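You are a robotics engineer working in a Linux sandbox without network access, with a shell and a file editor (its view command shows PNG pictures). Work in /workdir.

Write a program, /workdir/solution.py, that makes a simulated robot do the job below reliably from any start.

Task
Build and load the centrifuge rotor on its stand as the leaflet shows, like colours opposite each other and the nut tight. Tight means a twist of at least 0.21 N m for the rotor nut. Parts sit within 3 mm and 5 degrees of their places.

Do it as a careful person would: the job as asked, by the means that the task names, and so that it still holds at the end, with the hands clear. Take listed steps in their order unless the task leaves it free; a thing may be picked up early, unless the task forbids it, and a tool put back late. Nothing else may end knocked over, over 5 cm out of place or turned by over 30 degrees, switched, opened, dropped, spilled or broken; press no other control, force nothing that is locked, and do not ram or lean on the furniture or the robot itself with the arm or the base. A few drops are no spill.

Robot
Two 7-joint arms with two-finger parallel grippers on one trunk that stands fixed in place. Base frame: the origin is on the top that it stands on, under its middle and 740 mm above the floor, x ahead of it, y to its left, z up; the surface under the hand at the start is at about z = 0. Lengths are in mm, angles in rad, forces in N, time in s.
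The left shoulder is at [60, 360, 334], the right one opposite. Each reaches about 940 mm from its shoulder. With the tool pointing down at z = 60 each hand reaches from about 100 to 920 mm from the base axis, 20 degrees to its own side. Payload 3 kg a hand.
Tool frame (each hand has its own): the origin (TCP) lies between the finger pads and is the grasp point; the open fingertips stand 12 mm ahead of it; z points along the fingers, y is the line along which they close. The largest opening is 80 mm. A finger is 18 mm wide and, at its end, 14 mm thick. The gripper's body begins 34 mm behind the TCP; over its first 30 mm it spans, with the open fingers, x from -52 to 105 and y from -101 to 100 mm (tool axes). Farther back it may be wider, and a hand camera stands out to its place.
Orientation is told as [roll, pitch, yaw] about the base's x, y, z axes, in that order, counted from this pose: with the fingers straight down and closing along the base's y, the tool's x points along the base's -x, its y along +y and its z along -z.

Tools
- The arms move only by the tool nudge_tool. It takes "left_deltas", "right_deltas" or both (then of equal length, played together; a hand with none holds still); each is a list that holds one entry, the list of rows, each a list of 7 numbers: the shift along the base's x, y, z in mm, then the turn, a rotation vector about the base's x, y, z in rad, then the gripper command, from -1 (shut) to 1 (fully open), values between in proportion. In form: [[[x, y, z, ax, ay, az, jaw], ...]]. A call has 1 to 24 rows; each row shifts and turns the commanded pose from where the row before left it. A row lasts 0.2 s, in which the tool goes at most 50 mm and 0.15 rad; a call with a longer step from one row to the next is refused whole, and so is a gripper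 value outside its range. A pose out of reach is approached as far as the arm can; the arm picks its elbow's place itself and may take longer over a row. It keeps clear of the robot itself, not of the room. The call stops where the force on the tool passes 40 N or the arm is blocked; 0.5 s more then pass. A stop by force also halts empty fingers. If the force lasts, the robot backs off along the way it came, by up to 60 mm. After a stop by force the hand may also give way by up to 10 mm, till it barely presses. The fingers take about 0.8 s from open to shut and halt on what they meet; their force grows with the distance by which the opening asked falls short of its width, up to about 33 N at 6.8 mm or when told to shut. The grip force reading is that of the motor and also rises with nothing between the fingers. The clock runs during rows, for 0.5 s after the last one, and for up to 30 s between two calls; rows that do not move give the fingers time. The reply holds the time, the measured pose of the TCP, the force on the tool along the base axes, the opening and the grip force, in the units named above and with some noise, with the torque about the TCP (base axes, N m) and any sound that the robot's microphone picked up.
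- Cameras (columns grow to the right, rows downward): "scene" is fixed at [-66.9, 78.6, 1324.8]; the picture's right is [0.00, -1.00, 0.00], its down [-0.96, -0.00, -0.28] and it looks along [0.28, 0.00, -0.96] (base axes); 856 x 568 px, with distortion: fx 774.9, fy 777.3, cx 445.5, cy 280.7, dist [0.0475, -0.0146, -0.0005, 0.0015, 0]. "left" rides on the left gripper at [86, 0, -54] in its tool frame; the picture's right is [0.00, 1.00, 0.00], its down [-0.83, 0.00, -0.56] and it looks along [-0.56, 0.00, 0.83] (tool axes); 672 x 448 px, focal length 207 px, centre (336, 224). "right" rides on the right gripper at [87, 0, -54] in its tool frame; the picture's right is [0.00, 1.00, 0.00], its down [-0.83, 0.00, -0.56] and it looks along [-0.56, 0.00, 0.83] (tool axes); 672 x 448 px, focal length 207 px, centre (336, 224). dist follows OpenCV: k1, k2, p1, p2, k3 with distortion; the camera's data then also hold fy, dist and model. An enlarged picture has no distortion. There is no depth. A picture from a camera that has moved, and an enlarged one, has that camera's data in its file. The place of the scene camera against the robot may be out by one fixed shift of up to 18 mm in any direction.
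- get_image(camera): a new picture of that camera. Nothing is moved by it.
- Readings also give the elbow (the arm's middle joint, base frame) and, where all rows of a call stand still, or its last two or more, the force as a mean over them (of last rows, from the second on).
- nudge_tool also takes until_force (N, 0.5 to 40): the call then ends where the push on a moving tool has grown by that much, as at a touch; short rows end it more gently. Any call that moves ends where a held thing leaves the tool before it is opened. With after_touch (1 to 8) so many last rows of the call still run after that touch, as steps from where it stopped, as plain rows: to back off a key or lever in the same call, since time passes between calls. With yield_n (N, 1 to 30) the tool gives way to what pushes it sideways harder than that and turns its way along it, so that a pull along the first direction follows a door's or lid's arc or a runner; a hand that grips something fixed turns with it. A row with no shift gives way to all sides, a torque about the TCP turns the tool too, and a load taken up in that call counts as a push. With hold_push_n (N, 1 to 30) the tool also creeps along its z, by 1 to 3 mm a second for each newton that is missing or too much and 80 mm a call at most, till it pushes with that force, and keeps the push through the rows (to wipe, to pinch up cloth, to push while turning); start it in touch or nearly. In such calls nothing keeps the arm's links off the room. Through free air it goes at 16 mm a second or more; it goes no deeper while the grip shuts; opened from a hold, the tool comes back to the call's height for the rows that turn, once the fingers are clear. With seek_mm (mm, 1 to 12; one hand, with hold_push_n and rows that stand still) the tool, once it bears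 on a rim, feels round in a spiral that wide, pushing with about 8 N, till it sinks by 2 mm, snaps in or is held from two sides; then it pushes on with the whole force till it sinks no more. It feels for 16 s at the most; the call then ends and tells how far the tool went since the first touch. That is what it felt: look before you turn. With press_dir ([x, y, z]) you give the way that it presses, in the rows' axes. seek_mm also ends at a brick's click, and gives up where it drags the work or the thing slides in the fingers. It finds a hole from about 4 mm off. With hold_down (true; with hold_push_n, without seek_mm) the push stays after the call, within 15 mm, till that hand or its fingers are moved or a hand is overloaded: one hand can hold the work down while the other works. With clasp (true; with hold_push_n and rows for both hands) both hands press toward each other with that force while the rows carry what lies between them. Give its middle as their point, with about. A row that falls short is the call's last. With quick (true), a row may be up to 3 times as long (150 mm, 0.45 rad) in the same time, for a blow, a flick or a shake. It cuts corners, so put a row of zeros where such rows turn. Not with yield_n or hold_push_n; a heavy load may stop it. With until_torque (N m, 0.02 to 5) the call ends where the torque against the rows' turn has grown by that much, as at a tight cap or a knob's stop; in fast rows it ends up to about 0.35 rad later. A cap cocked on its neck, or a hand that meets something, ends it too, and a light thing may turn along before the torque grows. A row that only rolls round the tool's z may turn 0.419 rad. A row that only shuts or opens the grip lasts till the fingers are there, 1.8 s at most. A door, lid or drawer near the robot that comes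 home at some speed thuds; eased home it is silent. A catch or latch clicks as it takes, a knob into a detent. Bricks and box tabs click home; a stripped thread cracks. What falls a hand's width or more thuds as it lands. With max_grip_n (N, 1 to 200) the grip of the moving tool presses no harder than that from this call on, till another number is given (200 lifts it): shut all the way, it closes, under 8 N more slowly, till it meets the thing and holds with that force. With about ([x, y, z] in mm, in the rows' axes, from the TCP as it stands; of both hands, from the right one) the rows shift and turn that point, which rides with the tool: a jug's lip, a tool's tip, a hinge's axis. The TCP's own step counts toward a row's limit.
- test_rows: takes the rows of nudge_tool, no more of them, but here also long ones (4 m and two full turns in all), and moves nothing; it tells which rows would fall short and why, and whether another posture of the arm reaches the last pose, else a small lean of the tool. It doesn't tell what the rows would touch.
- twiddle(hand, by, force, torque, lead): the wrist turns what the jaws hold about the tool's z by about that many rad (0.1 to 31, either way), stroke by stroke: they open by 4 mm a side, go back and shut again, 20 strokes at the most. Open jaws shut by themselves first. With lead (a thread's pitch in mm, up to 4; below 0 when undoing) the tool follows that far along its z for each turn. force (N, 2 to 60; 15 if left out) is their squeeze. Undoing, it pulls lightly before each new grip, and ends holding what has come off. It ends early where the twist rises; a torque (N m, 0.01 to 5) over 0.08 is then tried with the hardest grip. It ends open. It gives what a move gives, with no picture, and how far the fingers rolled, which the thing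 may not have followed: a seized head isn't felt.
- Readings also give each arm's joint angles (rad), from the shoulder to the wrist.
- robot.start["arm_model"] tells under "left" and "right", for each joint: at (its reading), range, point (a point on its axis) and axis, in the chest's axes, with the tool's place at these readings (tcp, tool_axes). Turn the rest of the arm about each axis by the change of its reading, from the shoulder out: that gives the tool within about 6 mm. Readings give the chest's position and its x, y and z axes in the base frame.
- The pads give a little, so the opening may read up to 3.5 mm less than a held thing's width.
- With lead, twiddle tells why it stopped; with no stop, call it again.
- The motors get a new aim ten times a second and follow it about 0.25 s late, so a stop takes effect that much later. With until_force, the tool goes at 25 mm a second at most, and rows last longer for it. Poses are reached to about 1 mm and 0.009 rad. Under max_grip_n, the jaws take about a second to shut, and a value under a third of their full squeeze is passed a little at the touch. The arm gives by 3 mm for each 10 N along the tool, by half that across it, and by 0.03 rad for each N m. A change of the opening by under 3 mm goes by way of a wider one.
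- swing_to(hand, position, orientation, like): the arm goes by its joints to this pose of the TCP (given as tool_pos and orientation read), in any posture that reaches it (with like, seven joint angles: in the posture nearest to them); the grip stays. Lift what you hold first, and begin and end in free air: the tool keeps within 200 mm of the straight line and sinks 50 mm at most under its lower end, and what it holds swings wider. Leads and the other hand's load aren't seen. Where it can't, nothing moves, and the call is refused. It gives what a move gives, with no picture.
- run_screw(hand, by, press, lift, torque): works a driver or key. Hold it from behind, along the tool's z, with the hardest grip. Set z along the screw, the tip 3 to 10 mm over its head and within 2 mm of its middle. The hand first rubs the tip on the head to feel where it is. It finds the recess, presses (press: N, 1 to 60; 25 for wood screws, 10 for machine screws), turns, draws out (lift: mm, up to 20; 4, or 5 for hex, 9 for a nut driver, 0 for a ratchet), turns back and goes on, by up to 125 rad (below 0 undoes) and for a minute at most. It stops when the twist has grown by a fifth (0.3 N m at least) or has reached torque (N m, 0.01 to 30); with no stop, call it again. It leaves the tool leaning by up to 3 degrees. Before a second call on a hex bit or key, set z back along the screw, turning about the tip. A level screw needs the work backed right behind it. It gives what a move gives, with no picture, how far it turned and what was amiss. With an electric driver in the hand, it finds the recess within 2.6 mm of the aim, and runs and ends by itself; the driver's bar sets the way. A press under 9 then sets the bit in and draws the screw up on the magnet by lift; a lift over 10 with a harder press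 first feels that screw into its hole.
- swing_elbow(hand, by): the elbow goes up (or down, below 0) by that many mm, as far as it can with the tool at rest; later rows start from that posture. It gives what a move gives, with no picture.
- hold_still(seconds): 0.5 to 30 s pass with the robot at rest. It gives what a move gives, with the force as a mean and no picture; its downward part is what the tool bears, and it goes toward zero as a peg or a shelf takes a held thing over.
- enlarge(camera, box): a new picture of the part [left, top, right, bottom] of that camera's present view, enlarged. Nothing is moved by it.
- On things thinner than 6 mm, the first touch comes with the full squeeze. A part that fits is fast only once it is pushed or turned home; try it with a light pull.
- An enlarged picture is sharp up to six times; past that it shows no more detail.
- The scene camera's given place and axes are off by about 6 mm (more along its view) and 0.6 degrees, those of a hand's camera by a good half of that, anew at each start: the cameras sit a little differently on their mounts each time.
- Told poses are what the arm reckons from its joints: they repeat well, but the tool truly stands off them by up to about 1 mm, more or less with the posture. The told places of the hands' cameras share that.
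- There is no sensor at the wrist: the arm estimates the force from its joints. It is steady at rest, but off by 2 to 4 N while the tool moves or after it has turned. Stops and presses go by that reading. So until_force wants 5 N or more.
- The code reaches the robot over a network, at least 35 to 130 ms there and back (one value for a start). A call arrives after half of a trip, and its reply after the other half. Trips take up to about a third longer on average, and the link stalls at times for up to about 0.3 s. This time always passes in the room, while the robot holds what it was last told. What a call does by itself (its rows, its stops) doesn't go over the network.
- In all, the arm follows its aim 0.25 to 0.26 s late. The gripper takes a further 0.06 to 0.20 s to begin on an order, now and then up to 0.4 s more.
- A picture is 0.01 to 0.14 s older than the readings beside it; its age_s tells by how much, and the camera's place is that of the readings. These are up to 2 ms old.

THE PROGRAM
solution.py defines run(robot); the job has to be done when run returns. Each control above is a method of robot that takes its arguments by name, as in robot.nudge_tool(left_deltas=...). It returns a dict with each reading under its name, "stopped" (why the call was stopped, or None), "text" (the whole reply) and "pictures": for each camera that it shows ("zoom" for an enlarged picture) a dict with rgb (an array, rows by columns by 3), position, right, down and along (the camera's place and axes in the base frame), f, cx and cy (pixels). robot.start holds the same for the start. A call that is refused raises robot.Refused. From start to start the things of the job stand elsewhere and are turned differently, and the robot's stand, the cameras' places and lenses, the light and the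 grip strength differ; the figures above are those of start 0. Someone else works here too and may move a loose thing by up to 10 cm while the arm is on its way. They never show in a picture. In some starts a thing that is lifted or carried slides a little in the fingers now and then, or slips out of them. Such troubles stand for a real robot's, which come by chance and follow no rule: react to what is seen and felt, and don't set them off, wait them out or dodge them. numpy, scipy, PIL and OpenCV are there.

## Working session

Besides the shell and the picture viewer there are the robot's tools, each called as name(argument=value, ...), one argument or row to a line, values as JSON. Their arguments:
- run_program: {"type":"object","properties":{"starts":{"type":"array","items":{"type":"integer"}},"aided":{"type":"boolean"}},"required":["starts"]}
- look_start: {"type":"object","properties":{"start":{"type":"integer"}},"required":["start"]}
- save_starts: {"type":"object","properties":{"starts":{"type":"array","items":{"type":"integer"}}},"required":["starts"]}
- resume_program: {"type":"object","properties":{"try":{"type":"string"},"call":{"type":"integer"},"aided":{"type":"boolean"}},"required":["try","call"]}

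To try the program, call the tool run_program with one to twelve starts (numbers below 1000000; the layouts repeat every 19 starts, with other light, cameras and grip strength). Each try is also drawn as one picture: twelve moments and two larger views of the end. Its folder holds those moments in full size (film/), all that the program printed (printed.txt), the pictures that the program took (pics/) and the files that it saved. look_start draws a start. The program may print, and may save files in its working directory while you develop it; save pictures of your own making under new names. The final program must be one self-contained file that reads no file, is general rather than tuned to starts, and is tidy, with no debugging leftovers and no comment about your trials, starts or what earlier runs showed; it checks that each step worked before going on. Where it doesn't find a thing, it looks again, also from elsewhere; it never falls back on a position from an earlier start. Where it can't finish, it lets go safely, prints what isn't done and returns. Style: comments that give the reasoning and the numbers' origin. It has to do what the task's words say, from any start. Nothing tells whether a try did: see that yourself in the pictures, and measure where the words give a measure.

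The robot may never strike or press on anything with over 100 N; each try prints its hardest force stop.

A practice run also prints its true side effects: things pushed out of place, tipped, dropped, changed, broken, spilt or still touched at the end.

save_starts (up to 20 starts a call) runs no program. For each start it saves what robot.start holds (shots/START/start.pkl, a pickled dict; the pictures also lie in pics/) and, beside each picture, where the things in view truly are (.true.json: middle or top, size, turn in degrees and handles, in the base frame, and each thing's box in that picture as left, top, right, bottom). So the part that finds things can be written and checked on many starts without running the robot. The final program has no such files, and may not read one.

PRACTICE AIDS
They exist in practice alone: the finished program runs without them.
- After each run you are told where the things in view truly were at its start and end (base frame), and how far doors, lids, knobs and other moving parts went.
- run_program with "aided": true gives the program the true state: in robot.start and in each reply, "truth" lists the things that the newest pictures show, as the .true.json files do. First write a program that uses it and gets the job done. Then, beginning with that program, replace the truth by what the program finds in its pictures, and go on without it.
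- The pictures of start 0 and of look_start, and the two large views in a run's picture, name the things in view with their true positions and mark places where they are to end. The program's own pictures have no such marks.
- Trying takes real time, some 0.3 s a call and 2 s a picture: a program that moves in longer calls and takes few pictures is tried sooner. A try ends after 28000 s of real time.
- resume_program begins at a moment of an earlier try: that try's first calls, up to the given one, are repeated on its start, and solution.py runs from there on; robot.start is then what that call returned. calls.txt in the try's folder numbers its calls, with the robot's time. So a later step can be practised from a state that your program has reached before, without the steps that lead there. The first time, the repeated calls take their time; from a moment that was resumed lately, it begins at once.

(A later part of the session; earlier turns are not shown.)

```bash
cd /workdir && cat src/60_plan.py; cat dev/90_debug.py
```

```text
# ------------------------------------------------------------------------------------------------
# Planning: postures and paths that keep clear of the room and of the robot
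# ------------------------------------------------------------------------------------------------

ROOM_GAP = 15.0   # kept from things on the way: the survey is good to a few mm, a path to about 10
ROBOT_GAP = 10.0  # the robot itself halts where these balls are some 3 mm apart
JOINT_SLACK = 0.03


def robot_gap(hand, q, other_q):
    """Least distance of the arm from its own shoulder and from the other arm."""
    chain, other = hand.chain, hand.other.chain
    balls, near, far = chain.balls(q), chain.link <= 2, chain.link >= 5
    moving = chain.link >= 3
    return np.minimum(gap(balls[..., near, :], chain.radius[near], balls[..., far, :], chain.radius[far]),
                      gap(balls[..., moving, :], chain.radius[moving], other.balls(other_q), other.radius))


def arm_gap(hand, q, bench):
    """Least distance of the links between shoulder and gripper from the room."""
    chain = hand.chain
    links = (chain.link >= 3) & (chain.link <= 6)
    return bench.gap(chain.balls(q)[..., links, :], chain.radius[links])


def route(hand, goal, bench, rng):
    """Postures from the present one to `goal`, each reached from the last in a straight joint move."""
    chain = hand.chain
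    balls = np.vstack([GRIPPER, finger_balls(hand.width)] + ([hand.held.balls()] if hand.held else []))

    def margins(q):
        position, axes = chain.pose(q)
        room = np.minimum(bench.gap(carried(balls, position, axes), balls[:, 3]), arm_gap(hand, q, bench))
        return np.stack([room, robot_gap(hand, q, hand.other.q), chain.slack(q), -lean(-axes[..., 2])], -1)

    # Tight ends loosen a demand only next to themselves. The tool leans by 1 rad, or little more than at an end.
    ends = np.array([hand.q, goal])
    wanted = np.array([ROOM_GAP, ROBOT_GAP, JOINT_SLACK, min(-1.0, margins(ends)[:, 3].min() - 0.2)])
    lack = np.maximum(wanted - margins(ends) + [2, 2, 0.01, 0.02], 0)

    def free(a, b):
        q = np.linspace(a, b, int(np.abs(b - a).max() / 0.035) + 2)
        nearness = np.clip(2 - np.abs(q[:, None] - ends).max(-1) / 0.25, 0, 1)
        return bool(np.all(margins(q) >= wanted - (nearness[..., None] * lack).max(1)))

    def pruned(path):
        kept = [0]
        while kept[-1] < len(path) - 1:
            kept.append(next(j for j in range(len(path) - 1, kept[-1], -1)
                             if j == kept[-1] + 1 or free(path[kept[-1]], path[j])))
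        return [path[j] for j in kept[1:]]

    # Mostly it is enough to rise at both ends.
    position, axes = chain.pose(ends)
    for height in (0, 150, 220, 290, 360):
        raised, found = chain.solve(np.maximum(position, [-np.inf, -np.inf, height]), axes, ends)
        path = [ends[0], *raised, goal]
        if found.all() and all(free(a, b) for a, b in zip(path, path[1:])):
            return pruned(path)
    # Else two random trees grow from the ends till they meet (RRT-Connect).
    trees = [([ends[0]], [None]), ([ends[1]], [None])]

    def grow(tree, aim):
        nodes, parents = tree
        nearest = int(length(np.array(nodes) - aim).argmin())
        way = aim - nodes[nearest]
        node = nodes[nearest] + way * min(1, 0.5 / max(length(way), 1e-9))
        if not free(nodes[nearest], node):
            return None
        nodes.append(node)
        parents.append(nearest)
        return node

    def branch(tree):
        index, nodes = len(tree[0]) - 1, []
        while index is not None:
            nodes.append(tree[0][index])
            index = tree[1][index]
        return nodes

    for attempt in range(3000):
        mine, theirs = trees[attempt % 2], trees[1 - attempt % 2]
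        aim = ends[0] + rng.uniform(-0.1, 1.1) * (ends[1] - ends[0]) + rng.normal(0, rng.choice([0.3, 0.8]), 7)
        node = reached = grow(mine, aim)
        while reached is not None:
            reached = grow(theirs, node)
            if reached is not None and np.allclose(reached, node):
                return pruned(branch(trees[0])[::-1] + branch(trees[1])[1:])
    raise Setback(f"no clear path for the {hand.name} arm")


def travel(hand, goal, bench, rng):
    """Go to a posture. Long legs are cut up, so that swing_to stays on the path that was checked."""
    if np.abs(goal - hand.q).max() < 0.02:
        return
    for stop in route(hand, goal, bench, rng):
        pieces = int(np.ceil((np.abs(stop - hand.q) / [0.9, 0.7, 0.9, 0.7, 0.9, 0.9, 2.5]).max()))
        for posture in np.linspace(hand.q, stop, pieces + 1)[1:]:
            hand.swing(posture)


def worry(value, least, easy):
    """A cost that is 0 from `easy` up, 1 at `least` and infinite below."""
    return np.where(value < least, np.inf, np.clip((easy - value) / (easy - least), 0, 1) ** 2)


def postures(hand, stations, axes, extra, bench, rng, wild):
    """Cost the ways in which an arm can pass straight through each row of TCP stations.

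    stations is (ways, points, 3), axes (ways, 3, 3) and extra a cost that each way comes with.
    Plain postures are tried, or, with `wild`, a thousand with the elbow or wrist swung round:
    only those reach the ground next to a shoulder. Returns costs, way numbers and postures.
    """
    chain, way = hand.chain, np.arange(len(stations))
    if wild:
        liking = np.exp(extra.min() - extra)
        way = rng.choice(way, 1000, p=liking / liking.sum())
    q = chain.plain(stations[way, 0], axes[way])
    if wild:
        swivel, flip = rng.normal(0, 0.7, len(way)), rng.uniform(-2.8, 2.8, len(way)) * (rng.random(len(way)) < 0.6)
        q += np.outer(swivel, [1, 0, -1, 0, 0, 0, 0]) + np.outer(flip, [0, 0, 0, 0, 1, 0, -1])
        q += rng.normal(0, 0.25, q.shape)
        q[:, 5] -= 0.3 * np.abs(flip)
    path = []
    for i in range(stations.shape[1]):
        q, found = chain.solve(stations[way, i], axes[way], q)
        if i == 0:
            q = wrap(q - chain.range.mean(1)) + chain.range.mean(1)
        keep = found & (chain.slack(q) >= JOINT_SLACK)
        way, q, path = way[keep], q[keep], [p[keep] for p in (*path, q)]
        if not len(way):
            return np.zeros(0), way, None
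    path = np.stack(path, 1)
    other_q = hand.other.chain.parked(stations[0, 0])
    oddness = np.abs(path[:, 0] - chain.plain(stations[way, 0], axes[way])) @ [0.3, 0, 0.3, 0, 0.8, 0, 0]
    cost = (extra[way] + oddness + 0.05 * path[:, 0, 6] ** 2 + 1.5 * worry(chain.slack(path).min(1), JOINT_SLACK, 0.3)
            + 3 * worry(np.min([robot_gap(hand, p, other_q) for p in path.swapaxes(0, 1)], 0), ROBOT_GAP, 45)
            + 3 * worry(np.min([arm_gap(hand, p, bench) for p in path.swapaxes(0, 1)], 0), ROOM_GAP, 50))
    return cost, way, path


Way = collections.namedtuple("Way", "hand number postures cost")


def choose(hands, stations, axes, extra, bench, rng):
    """The cheapest Way, with its postures at the stations, or None if there is no way at all."""
    usable = np.flatnonzero(np.isfinite(extra))
    best, lowest = None, np.inf
    for wild in (False, True, True) if len(usable) else ():
        for hand in hands:
            cost, way, path = postures(hand, stations[usable], axes[usable], extra[usable], bench, rng, wild)
            if len(cost) and cost.min() < lowest:
                lowest = cost.min()
                best = Way(hand, usable[way[cost.argmin()]], path[cost.argmin()], lowest)
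        if lowest < extra[usable].min() + 1.2:  # an odd posture would hardly do better
            break
    return best



# ---------------- debugging layer (practice only) ----------------
import pickle as _pk, time as _tm, os as _os
_LOG=open('log.txt','a'); _ST={'n':0,'truth':{},'t':0,'last':{}}
def _p(*a):
    print('[%.0f]'%_ST['t'],*[np.round(x,2).tolist() if isinstance(x,np.ndarray) else round(float(x),2) if isinstance(x,(float,np.floating)) else x for x in a],file=_LOG,flush=True)
_fit=fit
def fit(part,view,freedoms,others=(),pivot=None,fine=(),**k):
    r,l=_fit(part,view,freedoms,others,pivot,fine,**k)
    _ST['n']+=1; im=view.rgb[...,::-1].copy()
    for P,c in((part,(255,128,0)),(r,(0,255,255))):
        for u in view.project(P.at(P.outline(view,others)[0])): cv2.circle(im,(int(round(u[0])),int(round(u[1]))),0 if c[0] else 1,c,-1)
    cv2.putText(im,'%d %s %.2f'%(_ST['n'],part.kind.name,l),(6,20),0,.7,(0,255,0),2); cv2.imwrite('fit%03d.jpg'%_ST['n'],im)
    pl=lambda P:(P.kind.name,P.position,P.axes,[(b.low,b.high) for b in P.kind.solids] if P.kind.name=='screen' else 0)
    _pk.dump(dict(png=cv2.imencode('.jpg',view.rgb,[1,98])[1],eye=view.eye,axes=view.axes,f=view.f,centre=view.centre,part=pl(part),others=[pl(o) for o in others],freedoms=freedoms,fine=fine,pivot=pivot,res=pl(r),like=l),open('fit%03d.pkl'%_ST['n'],'wb'))
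    if part.kind is not STAND or len(fine)!=3: _p('  fit',_ST['n'],part.kind.name,l,'top',r.top,'d',r.top-part.top,'turn',np.degrees(turn_between(part.axes,r.axes)))
    return r,l
_read=Hand.read
def _rd(self,reply):
    _ST['t']=reply.get('time',0)
    r=_read(self,reply)
    if reply.get('stopped') or 'sound' in str(reply.get('text','')).lower(): _p('  STOP',self.name,reply.get('stopped'),self.position,'F',self.force,'w',self.width,[l for l in reply['text'].split('\n') if 'sound' in l.lower() or 'hear' in l.lower()])
    return r
Hand.read=_rd
_glide=Hand.glide
def _gl(self,position,axes=None,step=20.0,**o):
    r=_glide(self,position,axes,step,**o)
    _p('  glide',self.name,'at',self.position,'miss',self.position-position,'rot',0 if axes is None else np.degrees(turn_between(axes,self.axes)),'F',self.force,'w',self.width)
    return r
Hand.glide=_gl
def _wrapm(cls,name,after=None):
    f=getattr(cls,name)
    def g(self,*a,**k):
        t=_tm.process_time(); r=f(self,*a,**k)
        _p(name,*(after(self,r,*a) if after else ()),'cpu',_tm.process_time()-t); return r
    setattr(cls,name,g)
_wrapm(Job,'look_around',lambda s,r:['mounts',[np.round(h.mount*[1,1,1,1000,1000,1000],1).tolist() for h in s.hands],[(p.kind.name[:5]+'_LY'*int(p.lying),*p.position[:2].round().astype(int).tolist()) for p in s.bench.loose],'stand',s.bench.stand.position])
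def _way(r):
    if not r: return ['NONE']
    ax=r.hand.chain.pose(r.postures[0])[1]
    return [r.hand.name,'yaw',np.degrees(bearing(ax[:,1])-np.pi/2),'lean',np.degrees(lean(-ax[:,2])),'cost',r.cost,r.postures[0]]
_wrapm(Job,'plan_pick',lambda s,r,part,b:[part.kind.name+(' LYING' if part.lying else '')+('' if b is s.bench else ' LATER'),part.position]+_way(r))
_survey=survey
def survey(views,bench,wanted):
    _pk.dump(dict(views=[dict(png=cv2.imencode('.jpg',v.rgb,[1,98])[1],eye=v.eye,axes=v.axes,f=v.f,centre=v.centre,clear=np.packbits(v.clear)) for v in views],wanted={k.name:n for k,n in wanted.items()},
        fitted=[(p.kind.name,p.position,p.axes) for p in [bench.stand,*bench.fitted]],truth=dict(_ST['last'])),open('survey_%03d.pkl'%_CALLS[0],'wb'))
    return _survey(views,bench,wanted)
_reach=Job.reach
def _rc(self,hand,position,axes):
    t=_tm.process_time(); r=_reach(self,hand,position,axes)
    if not r or abs(hand.q[2])>0.35 or abs(hand.q[4])>0.35: _p('  NOTE reach',hand.name,position.round(),r,hand.q,'cpu',_tm.process_time()-t)
    return r
Job.reach=_rc
_wrapm(Job,'check_grip',lambda s,r,hand,*a:['held',hand.held.position,'tilt',np.degrees(lean(hand.held.axes[:,2]*[1,1,-1]))])
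_wrapm(Job,'calibrate',lambda s,r,hand,*a:[hand.name,r.position,np.degrees(r.yaw)])
_wrapm(Job,'plan_put',lambda s,r,hand,*a:['held',hand.held.position]+_way(r))
_route=route
def route(hand,goal,bench,rng):
    t=_tm.process_time(); r=_route(hand,goal,bench,rng)
    if len(r)>3 or _tm.process_time()-t>2: _p('  route',hand.name,len(r),'cpu',_tm.process_time()-t)
    return r
_wrapm(Job,'put_down',lambda s,r,hand:[s.bench.loose[-1].position])
_str=strangers
def strangers(view,bench,middle):
    r=_str(view,bench,middle)
    if r: _p('  strangers',[(p.kind.name,p.position.round().tolist()) for p in r]); cv2.imwrite('str%03d.jpg'%_ST['n'],view.rgb[...,::-1])
    return r
_do=Job.do
_CALLS=[0]
class _Count:
    def __init__(s,r): s.r=r; s.start=r.start; s.Refused=r.Refused
    def __getattr__(s,n):
        f=getattr(s.r,n)
        def g(**k):
            r=f(**k); _CALLS[0]+=1
            T=r.get('truth') or []
            for t in (T.get('things',[]) if isinstance(T,dict) else T):
                if isinstance(t,dict) and any(w in t['name'] for w in ('rotor','tube','washer')):
                    key=(t['name'],*np.round(np.array(t['centre'])/6).tolist(),round(t.get('tilt',0)/5)); _ST['last'][key]=(_CALLS[0],t)
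                    if t.get('tilt',0)>8 and t['centre'][2]<40 and key not in _ST['truth']: _p('  TRUTH tilted',t['name'],t['centre'],t['tilt'],t['yaw'])
                    _ST['truth'][key]=1
            return r
        return g
def _save(job,tag):
    import zlib
    c,job.bench.clutter=job.bench.clutter,None
    pl=lambda P:None if P is None else (P.kind.name,P.position,P.axes)
    _pk.dump(dict(stand=pl(job.bench.stand),loose=[pl(p) for p in job.bench.loose],steps=[1]*(13-len(job.steps))+[None]*len(job.steps),boxes=job.bench.boxes,walls=job.bench.walls,rack=job.bench.rack,
        mounts=[h.mount for h in job.hands],opening=[h.opening for h in job.hands],held=[pl(h.held) for h in job.hands],start=_ST['start']),open('state_%s.pkl'%tag,'wb'))
    job.bench.clutter=c
def _dodo(self,step,*a):
    _p('STEP',13-len(self.steps)+self.steps.index(step),step.kind.name,'call',_CALLS[0]); _save(self,'%03d'%_CALLS[0])
    return _do(self,step,*a)
Job.do=_dodo
_RESUME=None
def _resume(robot):
    D=_pk.loads(_RESUME); now=robot.start; K={k.name:k for k in (STAND,YOKE,WASHER,NUT,BUCKET,RED,GREEN,TUBE)}
    mk=lambda t:None if t is None else Part(K[t[0]],t[1],t[2])
    _ST['start']=D['start']; robot.start=D['start']
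    for p in robot.start['pictures'].values(): p['rgb']=np.zeros((*p['shape'],3),np.uint8)
    job=Job(robot); b=job.bench
    b.stand,b.loose,b.boxes,b.walls,b.rack=mk(D['stand']),[mk(t) for t in D['loose']],D['boxes'],D['walls'],D['rack']
    job.steps=leaflet(b.stand); job.rounds=1
    for t in D['steps']:
        if t: b.fitted.append(job.steps.pop(0).part)
    for p in robot.start['pictures'].values(): p['rgb']=None
    for h,m,o,t in zip(job.hands,D['mounts'],D['opening'],D['held']):
        h.mount,h.opening,h.held=m,o,mk(t); h.lens=dict(h.lens,rgb=np.zeros((*h.lens['shape'],3),np.uint8))
    for h in job.hands: h.rest()
    return job
_run=run
def run(robot):
    import builtins
    pr=builtins.print
    def both(*a,**k):
        if 'file' not in k: _p('PRINT',*a)
        pr(*a,**k)
    globals()['print']=both
    robot=_Count(robot)
    if _RESUME: return globals().get('_experiment',lambda j:(j.work(True),j.withdraw(),print('left',len(j.steps))))(_resume(robot))
    _ST['start']={k:v for k,v in robot.start.items() if k!='truth'}
    _ST['start']['pictures']={k:dict(v,rgb=None,shape=v['rgb'].shape[:2]) for k,v in robot.start['pictures'].items()}
    _run(robot)
```

```bash
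cd /workdir && cat src/20_shapes.py src/30_vision.py
```

```text
# ------------------------------------------------------------------------------------------------
# Shapes: what the parts look like from a given eye, and how much room they take
# ------------------------------------------------------------------------------------------------

def segment(a, b, pitch):
    """Points and tangents along a straight edge."""
    a, b = np.array(a, float), np.array(b, float)
    count = max(2, int(length(b - a) / pitch))
    return a + np.outer((np.arange(count) + 0.5) / count, b - a), np.tile(unit(b - a), (count, 1))


def rod(a, b, radius, spacing):
    """Balls (x, y, z, radius) strung from a to b."""
    a, b = np.array(a, float), np.array(b, float)
    centres = np.linspace(a, b, int(np.ceil(length(b - a) / spacing)) + 1)
    return np.column_stack([centres, np.full(len(centres), radius)])


class Lathe:
    """A turned solid. profile runs (radius, z) up the outside; `drawn` numbers the corners that show as circles."""
    hollow = False

    def __init__(self, profile, drawn, at=(0, 0)):
        self.profile, self.drawn, self.at = np.array(profile, float), drawn, np.array([*at, 0.0])
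        # The section as a bitmap of 1/8 mm cells, shaved by 1/4 mm so that no face hides its own edge.
        self.low = self.profile[:, 1].min() - 1
        cells = np.round((self.profile - [0, self.low]) * 8).astype(np.int32)
        section = cv2.fillPoly(np.zeros(cells.max(0)[::-1] + 8, np.uint8), [cells], 1)
        self.section = cv2.erode(section, np.ones((5, 5), np.uint8)) > 0

    def holds(self, points):
        p = points - self.at
        column = np.minimum((np.hypot(p[..., 0], p[..., 1]) * 8).astype(int), self.section.shape[1] - 1)
        row = np.clip(((p[..., 2] - self.low) * 8).astype(int), 0, self.section.shape[0] - 1)
        return self.section[row, column]

    def edges(self, eye, pitch):
        for radius, z in self.profile[list(self.drawn)]:
            angle = np.linspace(0, 2 * np.pi, max(32, int(2 * np.pi * radius / pitch)), endpoint=False)
            out = np.column_stack([np.cos(angle), np.sin(angle), 0 * angle])
            yield self.at + radius * out + z * UP, np.cross(UP, out)
        # A rising stretch of the profile shows the two lines where the sight grazes it.
        eye = eye - self.at
        for (r0, z0), (r1, z1) in zip(self.profile, self.profile[1:]):
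            if z1 - z0 > 4:
                cosine = (r0 + (r1 - r0) * (eye[2] - z0) / (z1 - z0)) / length(eye[:2])
                for angle in bearing(eye) + np.arccos(cosine) * np.array([1, -1]) if abs(cosine) < 1 else ():
                    out = np.array([np.cos(angle), np.sin(angle), 0])
                    yield segment(self.at + r0 * out + z0 * UP, self.at + r1 * out + z1 * UP, pitch)


class Block:
    """A box, or with `hollow` a square hole. Its top edges are drawn, with `sides` the upright ones too."""

    def __init__(self, low, high, hollow=False, sides=False):
        self.low, self.high, self.hollow, self.sides = np.array(low, float), np.array(high, float), hollow, sides

    def holds(self, points):
        shave = -0.25 if self.hollow else 0.25
        return np.all((points > self.low + shave) & (points < self.high - shave), -1)

    def edges(self, eye, pitch):
        (x0, y0, z0), (x1, y1, z1) = self.low, self.high
        corners = [(x0, y0), (x1, y0), (x1, y1), (x0, y1)]
        for a, b in zip(corners, corners[1:] + corners[:1]):
            yield segment((*a, z1), (*b, z1), pitch)
            if self.sides:
                yield segment((*a, z0), (*b, z0), pitch)
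                yield segment((*a, z0), (*a, z1), pitch)


class Kind:
    """A kind of part, drawn upright with its foot at the origin.

    radius is that of the round at its top, where it is gripped, and hold the TCP's height in that
    grip. hull lists cylinders (x, y, radius, z0, z1) that cover it. levels are the heights at which
    the survey looks for its colour, and rest is how far over the bench its foot is while loose.
    A square one fits in four turns only. crisp is the share of its outline that is as drawn.
    One that can topple has a slope: that of its axis when it lies on its shank and its top round.
    """

    def __init__(self, name, colour, solids, height, radius, hold=None, hull=None, levels=None,
                 rest=0, square=False, reach=None, crisp=1.0, slope=None):
        self.name, self.colour, self.solids = name, colour, solids
        self.height, self.radius, self.hold = height, radius, hold
        self.hull, self.levels = hull or [(0, 0, radius, 0, height)], levels or [height]
        self.rest, self.square, self.reach = rest, square, reach or radius
        self.crisp, self.slope = crisp, slope


def cup(name, colour, height, radius, shank, foot, bore):
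    """Buckets and adapters: a shank with a chamfered foot under a flange 12 mm high."""
    profile = [(0, 0), (shank - foot, 0), (shank, foot), (shank, height - 11.7), (radius, height - 11.7),
               (radius, height), (bore + 1.5, height), (bore, height - 1.5), (bore, 2), (0, 2)]
    return Kind(name, colour, [Lathe(profile, (2, 4, 5, 7))], height, radius, height + 2,
                [(0, 0, shank, 0, height), (0, 0, radius, height - 12, height)], [6, height / 2, height],
                slope=(radius - shank) / (height - 11.7 - foot))


# All sizes are measured in enlarged pictures of the kit from several sides. Each hold leaves the
# fingertips just above the face that the part comes to rest on.
RINGS = 63 * np.array([X, Y, -X, -Y])
STAND = Kind("stand", "teal",
             [Block((-70, -70, 0), (70, 70, 12)), Block((-7, -7, 100), (7, 7, 119), sides=True),
              Lathe([(0, 11), (22, 11), (22, 23), (14, 30), (14, 100), (0, 100)], (2, 4)),
              Lathe([(0, 119), (4, 119), (4, 144.5), (3, 146), (0, 146)], (3,))], 146, 4, None,
             [(0, 0, 22, 0, 30), (0, 0, 14, 0, 100), (0, 0, 10, 0, 122), (0, 0, 4, 0, 146)], [11],
             square=True, reach=100)
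YOKE = Kind("yoke", "grey",
            [Block((-41, -11, 0), (41, 11, 10)), Block((-11, -41, 0), (11, 41, 10)),
             Lathe([(0, 0), (18.8, 0), (18.8, 28), (0, 28)], (2,))]
            + [Lathe([(18.5, 0), (25, 0), (25, 10), (20, 10), (18.5, 8.5)], (2, 4), ring[:2]) for ring in RINGS]
            + [Block((-7.15, -7.15, 0), (7.15, 7.15, 28), hollow=True)], 28, 19, 25,
            [(0, 0, 19, 0, 28)] + [(*(share * ring[:2]), r, 0, 10) for ring in RINGS for share, r in ((0.5, 14), (1, 25))],
            [10], square=True, reach=88)
WASHER = Kind("washer", "gold", [Lathe([(4.5, 0), (16.83, 0), (16.83, 8), (4.5, 8)], (1, 2, 3))], 8, 17, 13.5)
NUT = Kind("nut", "black", [Lathe([(4.3, 0), (11, 0), (11, 4.7), (14.8, 4.7), (14.8, 16), (4.3, 16)], (3, 4, 5))],
           16, 15, 16, crisp=0.65)  # the knurl's flutes aren't drawn
BUCKET = cup("bucket", "black", 85, 22.35, 17.4, 4.2, 14.45)
RED = cup("red adapter", "red", 46, 17.4, 14, 1.8, 9.1)
GREEN = cup("green adapter", "green", 46, 17.4, 14, 1.8, 6.1)
TUBE = Kind("tube", "purple",
            [Lathe([(0, 0), (2.7, 0), (8, 22), (8.2, 108.5), (10.85, 108.5), (10.85, 119.5), (0, 119.5)], (1, 4, 5))],
            120, 11, 116, [(0, 0, 8.5, 0, 120), (0, 0, 11, 108, 120)], [115],
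            rest=4, slope=0.03, crisp=0.8)  # the clear body hardly shows


def screen(*blocks):
    """A kind of thing that matters only in what it hides."""
    return Kind("screen", None, blocks, 0, 0)


class Part:
    """A thing of some kind at a pose; position is the middle of its foot."""

    def __init__(self, kind, position, axes=np.eye(3)):
        self.kind, self.position, self.axes = kind, np.array(position, float), np.array(axes, float)

    def at(self, points):
        return self.position + np.asarray(points, float) @ self.axes.T

    @property
    def top(self):
        return self.at(self.kind.height * UP)

    @property
    def yaw(self):
        return bearing(self.axes[:, 0])

    @property
    def lying(self):
        return lean(self.axes[:, 2]) > 1

    def moved(self, twist, pivot):
        rotation = turn(twist[3:])
        return Part(self.kind, pivot + rotation @ (self.position - pivot) + twist[:3], rotation @ self.axes)

    def holds(self, points):
        p = (points - self.position) @ self.axes
        inside = np.zeros(p.shape[:-1], bool)
        for solid in self.kind.solids:
            inside = inside & ~solid.holds(p) if solid.hollow else inside | solid.holds(p)
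        return inside

    def corners(self):
        """Points round the part, to frame a picture of it."""
        reach = self.kind.reach
        return self.at([(reach * np.cos(a), reach * np.sin(a), 0) for a in np.arange(8) * np.pi / 4]
                       + [(self.kind.radius * np.cos(a), self.kind.radius * np.sin(a), self.kind.height)
                          for a in np.arange(8) * np.pi / 4])

    def balls(self):
        """Balls that cover the part, near enough for a check of the way."""
        strings = [rod(self.at((x, y, min(z0 + r / 2, z1))), self.at((x, y, max(z1 - r / 2, z0))), r, r)
                   if z1 - z0 > r else
                   np.vstack([rod(self.at((x + dx, y + dy, (z0 + z1) / 2)), self.at((x - dx, y - dy, (z0 + z1) / 2)),
                                  (z1 - z0) / 2 + 1, r) for dx, dy in (r - 4) * np.array([(1, 0), (0, 1), (.7, .7), (.7, -.7)])])
                   for x, y, r, z0, z1 in self.kind.hull]
        return np.vstack(strings)

    def outline(self, view, others=(), pitch=1.5):
        """Points and tangents, in the part's own axes, of the edges that show in a view."""
        eye = (view.eye - self.position) @ self.axes
        edges = [edge for solid in self.kind.solids for edge in solid.edges(eye, pitch)]
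        points, tangents = (np.vstack(column) for column in zip(*edges))
        world = self.at(points)
        steps = np.concatenate([np.arange(0.4, 6, 0.8), np.arange(6, 180, 2.5)])
        sight = world[:, None] + unit(view.eye - world)[:, None] * steps[:, None]
        shown = view.shows(view.project(world))
        for part in (self, *others):
            shown[shown] = ~part.holds(sight[shown]).any(1)
        return points[shown], tangents[shown]


# ------------------------------------------------------------------------------------------------
# Vision: fitting a part's outline to a picture
# ------------------------------------------------------------------------------------------------

def sample(image, pixels):
    """The image's values at (column, row) places, channels last; 0 outside it."""
    flat = pixels.reshape(-1, 2).astype(np.float32)
    padded = np.concatenate([flat, np.zeros((-len(flat) % 1024 or 1024, 2), np.float32)]).reshape(-1, 1024, 2)
    values = cv2.remap(image, np.clip(padded, -9, 9999), None, cv2.INTER_LINEAR)
    values = values.reshape(len(padded) * 1024, -1)
    return values[:len(flat)].reshape(*pixels.shape[:-1], values.shape[1])


class View:
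    """A picture with its camera, set right by the camera's error on its mount (shift, turn)."""

    def __init__(self, picture, mount=np.zeros(6)):
        axes = np.column_stack([picture["right"], picture["down"], picture["along"]])
        self.told = np.array(picture["position"], float), Rotation.from_matrix(axes).as_matrix()
        self.rgb, self.f = picture["rgb"], picture["f"]
        self.centre = np.array([picture["cx"], picture["cy"]]) - 0.5  # told from the pixel's corner
        self.size = np.array(self.rgb.shape[1::-1])
        self.clear = np.pad(np.ones(self.size[::-1] - 6, np.uint8), 3)  # pixels that can be used
        self.fields = {}
        self.remount(mount)

    def remount(self, mount):
        position, axes = self.told
        self.eye, self.axes = position + axes @ mount[:3], axes @ turn(mount[3:])

    def project(self, points):
        seen = (points - self.eye) @ self.axes
        return self.centre + self.f * seen[..., :2] / np.maximum(seen[..., 2:], 1e-3)

    def scale(self, points):
        """Pixels to the mm at these points."""
        return self.f / np.maximum((points - self.eye) @ self.axes[:, 2], 1e-3)

    def shows(self, pixels):
        return sample(self.clear, pixels)[..., 0] > 0

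    def across(self, points, tangents):
        """Pixels of edge points, and the edges' normals there."""
        pixels = self.project(points)
        return pixels, unit(self.project(points + 0.1 * tangents) - pixels)[..., ::-1] * [-1, 1]

    def tone(self):
        """Log brightness, so that an edge counts alike in light and shade; the 25 tames noise in black."""
        return cv2.GaussianBlur(np.log(self.rgb.astype(np.float32) + 25), (0, 0), 1.0)

    def ridges(self):
        """Thin edges as (cos, sin) of twice their normal's angle, weighed by how they stand out of the grain."""
        dx, dy = cv2.Sobel(self.tone, cv2.CV_32F, 1, 0) / 8, cv2.Sobel(self.tone, cv2.CV_32F, 0, 1) / 8
        xx, xy, yy = (dx * dx).sum(-1), (dx * dy).sum(-1), (dy * dy).sum(-1)
        double, strength = np.arctan2(2 * xy, xx - yy), np.sqrt(xx + yy)
        normal = np.stack([np.cos(double / 2), np.sin(double / 2)], -1)
        grid = np.indices(strength.shape)[::-1].transpose(1, 2, 0)
        crest = ((strength >= sample(strength, grid + normal)[..., 0])
                 & (strength > sample(strength, grid - normal)[..., 0]))
        grain = max(np.median(strength), 0.002)
        weight = crest * np.clip((strength - 2 * grain) / (strength + grain), 0, 1)
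        return np.stack([weight * np.cos(double), weight * np.sin(double)], -1).astype(np.float32)

    def agreement(self, points, tangents, blur):
        """For each edge point: about 1 on an edge that runs its way, 0 on none, below 0 on one across."""
        if blur not in self.fields:  # scaled so that a line peaks at 1
            self.fields[blur] = cv2.GaussianBlur(self.ridges * self.clear[..., None], (0, 0), blur) * np.float32(2.5 * blur)
        pixels, normal = self.across(points, tangents)
        found, (nx, ny) = sample(self.fields[blur], pixels), np.moveaxis(normal, -1, 0)
        return np.clip(found[..., 0] * (nx * nx - ny * ny) + found[..., 1] * 2 * nx * ny, -1, 1)

    def snap(self, pixels, normal, reach):
        """The nearest strong edge within about `reach` px along each normal, and its strength."""
        offsets = np.arange(-int(2 * reach) - 3, int(2 * reach) + 4) * 0.5
        line = pixels[:, None] + normal[:, None] * offsets[:, None]
        aside = normal[:, None, ::-1] * [-1.5, 1.5]
        tone = sum(sample(self.tone, line + k * aside) for k in (-1, 0, 1)) / 3
        slope = length(tone[:, 2:] - tone[:, :-2])
        before, here, after, offsets = slope[:, :-2], slope[:, 1:-1], slope[:, 2:], offsets[2:-2]
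        merit = np.where((here > before) & (here >= after), np.sqrt(here) * np.exp(-0.7 * (offsets / reach) ** 2), 0)
        best = np.arange(len(pixels)), merit.argmax(1)
        bend = np.minimum(before[best] - 2 * here[best] + after[best], -1e-9)
        found = merit[best] > 0
        shift = np.where(found, offsets[best[1]] + 0.25 * (before[best] - after[best]) / bend, 0)
        return pixels + normal * shift[:, None], np.where(found, here[best], 0)


def shifts(*vectors):
    """Freedoms of a fit, each as the largest twist (shift, turn) to be expected: these shift."""
    return [np.concatenate([v, np.zeros(3)]) for v in vectors]


def turns(*vectors):
    """Freedoms of a fit that turn about its pivot."""
    return [np.concatenate([np.zeros(3), v]) for v in vectors]


class Marks:
    """Points of a part's outline paired with the edges next to them in one view."""

    def __init__(self, view, part, outline, reach):
        points, tangents = outline
        pixels, self.normal = view.across(part.at(points), tangents @ part.axes.T)
        self.edge, strength = view.snap(pixels, self.normal, reach)
        self.view, self.points, self.soft = view, points, reach / 3
        self.weight = np.clip(strength / 0.05, 0, 1) * view.shows(pixels)  # a slope of 5 % a pixel counts fully

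    def misses(self, part, soft=None):
        """Pixels between outline and edges, flattened (Cauchy) so that wrong pairs hardly pull."""
        soft = soft or self.soft
        miss = ((self.view.project(part.at(self.points)) - self.edge) * self.normal).sum(-1)
        return self.weight * np.sign(miss) * soft * np.sqrt(np.log1p((miss / soft) ** 2))


def search(part, views, freedoms, others, pivot):
    """The pose within the freedoms whose outline agrees best with the views, and how well.

    Rounds of random tries close in on it, while the edges are blurred less and less.
    """
    rng, freedoms, drawn = np.random.default_rng(0), np.array(freedoms), []
    for view in views:
        points, tangents = part.outline(view, others)
        every = len(points) * len(views) // 400 + 1
        if len(points) >= 25:
            drawn.append((view, part.at(points[::every]) - pivot, tangents[::every] @ part.axes.T))
    if not drawn:
        return part, 0.0
    # How many pixels each freedom spans tells how many tries it takes, and how fine they can be.
    spans = np.mean([[length(view.project(pivot + arms + f[:3] + np.cross(f[3:], arms)) - view.project(pivot + arms)).mean()
                      for f in freedoms] for view, arms, _ in drawn], 0) + 1e-3
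    volume = np.prod(2 * np.maximum(spans, 2))
    tries = rng.uniform(-1, 1, (int(np.clip(volume, 100, 2500)), len(spans)))
    tries[0] = 0
    blur = max(2.0, round(1.2 * (volume / len(tries)) ** (1 / len(spans))))
    while True:
        twists = tries @ freedoms
        rotation = np.swapaxes(turn(twists[:, 3:]), 1, 2)
        score = np.hstack([view.agreement(pivot + twists[:, None, :3] + arms @ rotation, tangents @ rotation, blur)
                           for view, arms, tangents in drawn]).mean(1)
        leaders = tries[np.argsort(-score)[:3 * 2 ** min(len(spans) - 1, 3)]]
        if blur <= 1.5:
            return part.moved(leaders[0] @ freedoms, pivot), float(score.max())
        tries = np.repeat(leaders, 24, 0)
        tries += rng.normal(0, 1, tries.shape) * np.minimum(0.7 * blur / spans, 0.3)
        tries, blur = np.clip(np.vstack([leaders, tries]), -1.1, 1.1), max(1.5, blur * 0.65)


def settle(part, view, freedoms, others, pivot, reaches=(4, 3, 2, 2)):
    """Pull the outline onto the nearest edges. A light spring holds what the picture leaves open."""
    outline, amounts, freedoms = part.outline(view, others), np.zeros(len(freedoms)), np.array(freedoms)
    if len(outline[0]) < 10:
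        return part
    for reach in reaches:
        marks = Marks(view, part.moved(amounts @ freedoms, pivot), outline, reach)
        amounts = least_squares(lambda a: np.concatenate([marks.misses(part.moved(a @ freedoms, pivot)), 2 * a]),
                                amounts, max_nfev=8).x
    return part.moved(amounts @ freedoms, pivot)


def likeness(part, view, others=()):
    """How well the picture bears out the part at this pose: 1 if every edge is there, about 0 by chance."""
    points, tangents = part.outline(view, others)
    if len(points) < 10:
        return 0.0
    return float(view.agreement(part.at(points), tangents @ part.axes.T, 1.5).mean()) / part.kind.crisp


def fit(part, view, freedoms, others=(), pivot=None, fine=()):
    """The part as the view shows it, and their likeness. Freedoms in `fine` are too small to need a search."""
    pivot = part.top if pivot is None else pivot
    found, _ = search(part, [view], freedoms, others, pivot)
    pivot = found.at((pivot - part.position) @ part.axes)
    found = settle(found, view, [*freedoms, *fine], others, pivot)
    return found, likeness(found, view, others)
```

```bash
cd /workdir && cat src/40_bench.py src/45_survey.py; ls runs | tail -12; cat dev/sumr.py; cat dev/off.py
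```

```text
# ------------------------------------------------------------------------------------------------
# The bench: what stands where
# ------------------------------------------------------------------------------------------------

def outside(excess):
    """Signed distance from a box or cylinder, given how far a point is past each of its bounds."""
    return length(np.maximum(excess, 0)) + np.minimum(excess.max(-1), 0)


class Bench:
    """All that an arm must keep clear of, besides the other arm."""

    def __init__(self, start):
        self.stand, self.loose, self.fitted = None, [], []
        # The camera pole on the trunk with its foot, neck and clamp, measured in hand camera pictures,
        # and the scene camera. The foot has the 8 mm added by which the robot shuns it.
        # Cylinders are (middle, axis, radius, half length).
        self.posts = [(28 * UP, UP, 59, 28), (68 * UP, UP, 44, 16), (np.array([-18, 0, 700.0]), UP, 20, 620),
                      (np.array(start["pictures"]["scene"]["position"]), UP, 90, 90)]
        self.clamp = (np.array([-26, 0, 96.0]), np.eye(3), np.array([95, 28, 12]))  # (middle, axes, half sizes)
        # Till the survey is done: the kit is under 160 mm high, the leaflet behind it under 270,
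        # and a wall may stand 200 mm from the left shoulder.
        self.boxes = [(np.array([350, 0, 0.0]), np.eye(3), np.array([200, 900, 160])),
                      (np.array([700, 0, 0.0]), np.eye(3), np.array([120, 900, 270]))]
        self.shoulders = np.array([start["arm_model"][name]["point"][0][:2] for name in ("left", "right")])
        self.walls = np.array([900.0, self.shoulders[0, 1] + 200])
        self.rack, self.clutter = [], None
        self.mishaps = []  # where the hands were when something went wrong
        self.missed = []   # tops of parts that a survey showed, but that no hand could find or get at

    def of(self, kind):
        return [part for part in self.loose if part.kind is kind]

    def has_room(self, part):
        """Whether a part can be there at all: its axis must not run through an arm's foot or something else."""
        axis = part.at(np.outer([0.2, 0.6, 1], part.kind.height * UP))
        if length(axis[:, None, :2] - self.shoulders).min() < 70:
            return False
        return self.gap(axis, np.zeros(3), table=False) > 0.7 * part.kind.radius or part.kind is TUBE

    def place_rack(self):
        """The tubes' stand, 88 by 48 by 65 mm, is where two tubes are 48 mm apart."""
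        feet = [tube.position * (1, 1, 0) for tube in self.of(TUBE) if not tube.lying]
        if len(feet) == 2 and abs(length(feet[0] - feet[1]) - 48) < 12:
            self.rack = [(np.mean(feet, 0), turn(bearing(feet[0] - feet[1]) * UP), np.array([45, 25, 66]))]

    def screens(self, part):
        """All that may hide something of a part."""
        things = [self.stand, *self.fitted, *self.loose]
        return ([thing for thing in things if thing.kind is not part.kind or length(thing.top - part.top) > 12]
                + [Part(screen(Block(-half, half)), middle, axes) for middle, axes, half in self.rack])

    def gap(self, centres, radii, without=(), table=True):
        """Least distance between the balls along the last axis of `centres` and the things here."""
        posts, boxes = list(self.posts), [self.clamp, *self.boxes, *self.rack]
        for part in [*self.loose, *self.fitted] + ([self.stand] if self.stand else []):
            if part not in without:
                posts += [(part.at((x, y, (z0 + z1) / 2)), part.axes[:, 2], r, (z1 - z0) / 2)
                          for x, y, r, z0, z1 in part.kind.hull]
        if self.stand:
            boxes.append((self.stand.position, self.stand.axes, np.array([70, 70, 12])))
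        distance = (self.walls - centres[..., :2]).min(-1)
        if table:
            distance = np.minimum(distance, centres[..., 2])
        low, high = centres.reshape(-1, 3).min(0), centres.reshape(-1, 3).max(0)
        for middle, axis, radius, half in posts:
            if length(middle - np.clip(middle, low, high)) < radius + half + radii.max() + 50:
                offset = centres - middle
                along = offset @ axis
                aside = np.sqrt(np.maximum((offset ** 2).sum(-1) - along ** 2, 0))
                distance = np.minimum(distance, outside(np.stack([aside - radius, np.abs(along) - half], -1)))
        for middle, axes, half in boxes:
            distance = np.minimum(distance, outside(np.abs((centres - middle) @ axes) - half))
        if self.clutter is not None:
            distance = np.minimum(distance, self.clutter(centres))
        return (distance - radii).min(-1)



# ------------------------------------------------------------------------------------------------
# Survey: finding things in wide pictures of the hand cameras
# ------------------------------------------------------------------------------------------------

CELL = 3.0  # about what a pixel of a wide picture covers at the far side of the bench


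def grid(low, high):
    """Points on the bench top, CELL apart."""
    return np.stack(np.meshgrid(*(np.arange(a, b, CELL) for a, b in zip(low, high)), [0.0], indexing="ij"), -1)[:, :, 0]


def patch(reach):
    """A square grid with a point at its very middle."""
    reach = CELL * np.ceil(reach / CELL)
    return grid((-reach, -reach), (reach + 1, reach + 1))


GROUND = grid((-80, -780), (800, 780))  # all that the two hands can reach

# Colours as ranges of log(red / green), log(blue / green) and log brightness, each less that of
# the blue-grey mat, which takes out a camera's cast and exposure. Neutral grey is (0.13, -0.12).
COLOURS = {
    "mat": [((-0.1, 0.08), (-0.08, 0.1), (-1.0, 1.0))],
    "grey": [((0.06, 0.25), (-0.25, 0.0), (-0.6, 2.0))],
    "black": [((0.065, 0.25), (-0.25, 0.1), (-3.0, -0.3)), ((-0.1, 0.25), (-0.25, 0.15), (-3.0, -0.85))],
    "teal": [((-0.6, -0.1), (-0.2, 0.1), (-2.0, 1.0))],
    "gold": [((0.1, 0.65), (-2.0, -0.35), (-2.0, 1.5))],
    "red": [((0.45, 3.0), (-0.3, 0.2), (-3.0, 1.0))],
    "green": [((-2.0, -0.12), (-3.0, -0.45), (-3.0, 1.0))],
    "purple": [((0.3, 1.0), (0.3, 1.0), (-2.0, 1.0))],
}


class Overview(View):
    """A wide picture, with the robot's own parts masked and the rest sorted by colour."""

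    def __init__(self, picture, mount, robot_balls):
        super().__init__(picture, mount)
        self.clear[280:] = 0  # the camera's own fingers begin at this row
        sphere = unit(np.array(list(itertools.product((-1, -0.3, 0.3, 1), repeat=3))))
        for ball in robot_balls:
            if (ball[:3] - self.eye) @ self.axes[:, 2] > ball[3]:
                rim = np.clip(self.project(ball[:3] + ball[3] * sphere), -5000, 5000)
                cv2.fillConvexPoly(self.clear, cv2.convexHull(rim.astype(np.int32)), 0)
        tone = np.log(cv2.GaussianBlur(self.rgb.astype(np.float32), (0, 0), 0.8) + 10)
        hue = np.dstack([tone[..., 0] - tone[..., 1], tone[..., 2] - tone[..., 1], tone.mean(-1)])
        # The mat is the bluest thing that covers much of the picture.
        seen = hue[self.clear > 0][::7]
        self.hue = hue - np.median(seen[np.abs(seen[:, 1] - np.percentile(seen[:, 1], 88)) < 0.04], 0)

    def coloured(self, colour):
        """Two channels: where the colour is seen, and where anything is."""
        inside = np.any([np.all((self.hue > low) & (self.hue < high), -1)
                         for low, high in map(np.transpose, COLOURS[colour])], 0)
        return np.dstack([inside * self.clear, self.clear]).astype(np.float32)


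def votes(views, colour, points):
    """For a grid of points: how many views show the colour there, and how many see them at all."""
    return np.moveaxis(sum(sample(view.coloured(colour), view.project(points)) for view in views), -1, 0)


def contrast(shown, seen, inside, border):
    """At each cell: the colour's share inside a template, less its share in the template's border."""
    kernels = [(mask / mask.sum()).astype(np.float32) for mask in (inside, border)]
    shares = [cv2.filter2D(shown, -1, k) / (cv2.filter2D(seen, -1, k) + 0.2) for k in kernels]
    return shares[0] - shares[1]


def peaks(scores, ground, least, apart, most):
    """The best places in a stack of maps, `apart` from each other, as (score, map's number, point)."""
    best, found = scores.max(0), []
    while len(found) < most and best.max() > least:
        cell = np.unravel_index(best.argmax(), best.shape)
        found.append((best[cell], scores[:, cell[0], cell[1]].argmax(), ground[cell]))
        best[length(ground - ground[cell]) < apart] = -1
    return found


def resting(kind, lying):
    """The poses in which a part may rest at the origin: upright, or on its side with its top round there."""
    if not lying:
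        yaws = np.arange(0, np.pi / 2, 0.13) if kind.square else [0.0]
        return [Part(kind, kind.rest * UP, turn(yaw * UP)) for yaw in yaws]
    return [Part(kind, kind.radius * UP - (kind.height - 11.5) * axes[:, 2], axes)
            for axes in turn(np.outer(YAWS, UP)) @ turn((np.pi / 2 - kind.slope) * Y)]


def spot(kind, views, ground=GROUND, mishaps=()):
    """Upright parts of a kind or, given the places of mishaps, lying ones, as (merit, Part). A true one's merit is about 1.

    Colour proposes: at each height the part's section should have it, and a border round that not.
    The likeness of the outline, drawn into every view, is the other half of the merit.
    """
    lying = len(mishaps) > 0
    poses, levels = resting(kind, lying), [kind.radius] if lying else kind.rest + np.array(kind.levels)
    scores = np.zeros((len(poses), *ground.shape[:2]))
    for z in levels:
        shown, seen = votes(views, kind.colour, ground + z * UP)
        points = patch((kind.height if lying else kind.reach) + 12) + (z - 2) * UP
        for score, pose in zip(scores, poses):
            section = pose.holds(points) & ((points - pose.position) @ pose.axes[:, 2] > kind.levels[0] - 7)
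            section = section if kind.square else ndimage.binary_fill_holes(section)
            border = ndimage.binary_dilation(section, iterations=3) & ~ndimage.binary_dilation(section)
            score += contrast(shown, seen, section, border) / len(levels)
    if lying:  # parts topple or fall next to a hand, so even a faint one there is worth a close look
        scores += 0.25 * (scores > 0.1) - length(ground[..., None, :2] - np.array(mishaps)[:, :2]).min(-1) / 1000
    # A lying tube shows its colour at the cap alone, which doesn't tell which way it points.
    swing = (np.pi if kind is TUBE else 0.2) if lying else 0.1 * kind.square
    found, freedoms = [], shifts(9 * X, 9 * Y) + (turns(swing * UP) if swing else [])
    for score, number, point in peaks(scores, ground, 0.15, 30, 16):
        part = Part(kind, point + poses[number].position, poses[number].axes)
        part, like = search(part, views, freedoms, (), part.at((kind.height - 5 * lying) * UP))
        found.append((score + like, part))
    return found


def leaflets(views, left_wall):
    """Boxes for the leaflets: sheets 420 by 297 mm that lean back by 27 degrees, found by their foot."""
    shown, seen = votes(views, "grey", GROUND) * (GROUND[..., 1] < left_wall - 10)  # the wall is grey too
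    yaws, scores = np.linspace(-0.2, 0.2, 17), []
    for yaw in yaws:
        depth, aside, _ = np.moveaxis(patch(240) @ turn(yaw * UP), -1, 0)
        sheet = (depth > 0) & (depth < 15) & (np.abs(aside) < 210)
        scores.append(contrast(shown, seen, sheet, (np.abs(depth) < 15) & (np.abs(aside) < 235) & ~sheet))
    boxes = []
    for _, number, foot in peaks(np.array(scores), GROUND, 0.6, 420, 2):
        axes = turn(yaws[number] * UP) @ turn(np.radians(27) * Y)
        boxes.append((foot + axes @ [70, 0, 150], axes, np.array([70, 220, 150])))
    return boxes


def walls(views):
    """The x of the wall behind and the y of the one on the left: where the mat ends."""
    shown, seen = votes(views, "mat", GROUND)
    mat = ndimage.binary_opening(shown > 0.6 * seen + 0.3, iterations=3)
    return GROUND[mat][:, :2].max(0)


def clutter(views, bench):
    """Distances from the things that the bench doesn't list (cartons, another kit), on a 3D grid.

    From the ground up, a place is taken as filled till the mat shows through it. The tallest
    carton has 75 mm. Scraps under 2 cm are shadows, or corners that no view sees into.
    """
    heights = np.arange(0, 200, 15.0)
    filled = np.zeros((*GROUND.shape[:2], len(heights)), bool)
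    taken = (GROUND[..., 0] > 150) & (bench.gap(GROUND[..., None, :] + 10 * UP, np.zeros(1), table=False) > 20)
    for level, z in enumerate(heights[heights < 80]):
        shown, seen = votes(views, "mat", GROUND + z * UP)
        filled[..., level] = taken = ndimage.binary_opening(taken & (shown < 0.25 * seen), iterations=3)
    distance = ndimage.distance_transform_edt(~filled, sampling=(CELL, CELL, 15)) - 8  # levels are 15 apart
    return lambda points: ndimage.map_coordinates(
        distance, np.moveaxis((points - GROUND[0, 0]) / (CELL, CELL, 15), -1, 0), order=1, mode="nearest")


def survey(views, bench, wanted):
    """Fill the bench in from wide pictures. wanted tells how many parts of each kind are loose, big kinds first."""

    def doubt(pair):
        merit, part = pair
        return 0.15 * sum(length(part.top - top) < 15 for top in bench.missed) - merit

    bench.loose, bench.clutter, bench.walls = [], None, walls(views)
    bench.boxes = leaflets(views, bench.walls[1])
    for kind, count in wanted.items():
        found = spot(kind, views) if count else []
        if count and kind.slope and bench.mishaps:
            found += spot(kind, views, mishaps=bench.mishaps)
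        for merit, part in sorted(found, key=doubt):
            if merit > 0.55 and len(bench.of(kind)) < count and bench.has_room(part):
                bench.loose.append(part)
    bench.place_rack()
    bench.clutter = clutter(views, bench)


def strangers(view, bench, middle):
    """Loose parts that a view shows near a point, where the bench lists none."""
    ground = grid(middle[:2] - 170, middle[:2] + 170)
    return [part for kind in {part.kind for part in bench.loose} for merit, part in spot(kind, [view], ground)
            if merit > 0.9 and bench.has_room(part) and view.shows(view.project(part.corners())).mean() > 0.7
            and all(length(part.position - known.position) > 15 for known in bench.of(kind))]

030_start24
031_start41
031_start48
031_start49
031_start53
032_start53
033_start53
034_start53
035_start53
036_start53
037_start53
038_start53
import sys,re
for d in sys.argv[1:]:
    print('==',d); L=open(d+'/log.txt').read().split('\n'); line=''
    for l in L:
        t=l.split(' ')[0]
        if 'STEP' in l: print(line) if line else 0; line=t+' '+' '.join(l.split()[2:-2])[:9].ljust(9)+' c'+l.split()[-1]
        elif 'plan_pick' in l:
            m=re.search(r'(left|right) yaw (\S+) lean (\S+)',l); line+=' %s%s/%s'%(m.group(1)[0],m.group(2)[:-2],m.group(3)[:-2]) if m else ' NONE'
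        elif 'plan_put' in l: h=eval(re.search(r'held (\[.*?\])',l).group(1))
        elif 'check_grip' in l:
            g=eval(re.search(r'held (\[.*?\])',l).group(1)); line+=' grip(%.1f %.1f t%s)'%(g[0]-h[0],g[2]-h[2],re.search(r'tilt (\S+)',l).group(1)[:4])
        elif ' fit ' in l:
            m=re.search(r'fit (\d+) (.*?) (\S+) top .*? d (\[.*?\])',l); line+=' %s:%s'%(m.group(1),m.group(3)[1:] if m.group(3)[0]=='0' else m.group(3)); last=m.group(4)
        elif 'STOP' in l:
            line+=' <'+('touch' if 'changed by' in l else 'sank' if 'sank' in l else 'TIGHT' if 'torque asked' in l else l.split('STOP')[1][:90])+'>'
        elif 'PRINT' in l: line+=' !!'+l.split('PRINT')[1][:110]
        elif 'put_down' in l or 'TRUTH' in l or 'route' in l or 'strangers' in l or 'NOTE' in l: line+=' {'+l.split(None,1)[1][:80].strip()+'}'
    print(line)
import sys,os,pickle,glob,numpy as np
os.chdir('/tmp')
src=''.join(open(f).read() for f in sorted(glob.glob('/workdir/src/*.py')))
exec(compile(src,'sol','exec'))
K={k.name:k for k in (STAND,YOKE,WASHER,NUT,BUCKET,RED,GREEN,TUBE)}
def load_job(path):
    D=pickle.load(open('/workdir/'+path,'rb'))
    class R: start=D['start']; Refused=KeyError
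    for p in R.start['pictures'].values(): p['rgb']=np.zeros((*p['shape'],3),np.uint8)
    job=Job(R); b=job.bench; mk=lambda t:Part(K[t[0]],t[1],t[2])
    b.stand,b.loose,b.boxes,b.walls,b.rack=mk(D['stand']),[mk(t) for t in D['loose']],D['boxes'],D['walls'],D['rack']
    job.steps=leaflet(b.stand)
    for t in D['steps']:
        if t: b.fitted.append(job.steps.pop(0).part)
    return job
def desc(r):
    if not r: return 'NONE'
    ax=r.hand.chain.pose(r.postures[0])[1]
    return '%s yaw %.0f lean %.0f camz %.2f cost %.1f q %s'%(r.hand.name,np.degrees(bearing(ax[:,1])-np.pi/2),np.degrees(lean(-ax[:,2])),ax[2,0],r.cost,r.postures[0].round(2))
def fake_grip(way,part):
    h=way.hand; pos,ax=(o[way.number] for o in grips(part)[:2]); h.position,h.axes,h.q=pos,ax,way.postures[1]; h.take(part); return h
def load_survey(path):
    D=pickle.load(open('/workdir/'+path,'rb')); views=[]
    for v in D['views']:
        rgb=cv2.imdecode(v['png'],1); ax=v['axes']
        o=Overview(dict(rgb=rgb,position=v['eye'],right=ax[:,0],down=ax[:,1],along=ax[:,2],f=v['f'],cx=v['centre'][0]+.5,cy=v['centre'][1]+.5),np.zeros(6),np.zeros((0,4)))
        o.clear=np.unpackbits(v['clear'])[:rgb.shape[0]*rgb.shape[1]].reshape(rgb.shape[:2]); views.append(o)
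    return D,views
def draw(view,parts,scale=2):
    im=cv2.resize(view.rgb[...,::-1],None,fx=scale,fy=scale,interpolation=cv2.INTER_CUBIC)
    for P in parts:
        for u in view.project(P.at(P.outline(view)[0])): cv2.circle(im,(int(round((u[0]+.5)*scale-.5)),int(round((u[1]+.5)*scale-.5))),0,(0,255,255),-1)
    return im
def load_fit(path):
    D=pickle.load(open(path,'rb')); ax=D['axes']
    v=View(dict(rgb=cv2.imdecode(D['png'],1),position=D['eye'],right=ax[:,0],down=ax[:,1],along=ax[:,2],f=D['f'],cx=D['centre'][0]+.5,cy=D['centre'][1]+.5))
    mk=lambda t:Part(screen(*[Block(*b) for b in t[3]]) if t[0]=='screen' else K[t[0]],t[1],t[2])
    return D,v,mk(D['part']),[mk(t) for t in D['others']],mk(D['res'])
```

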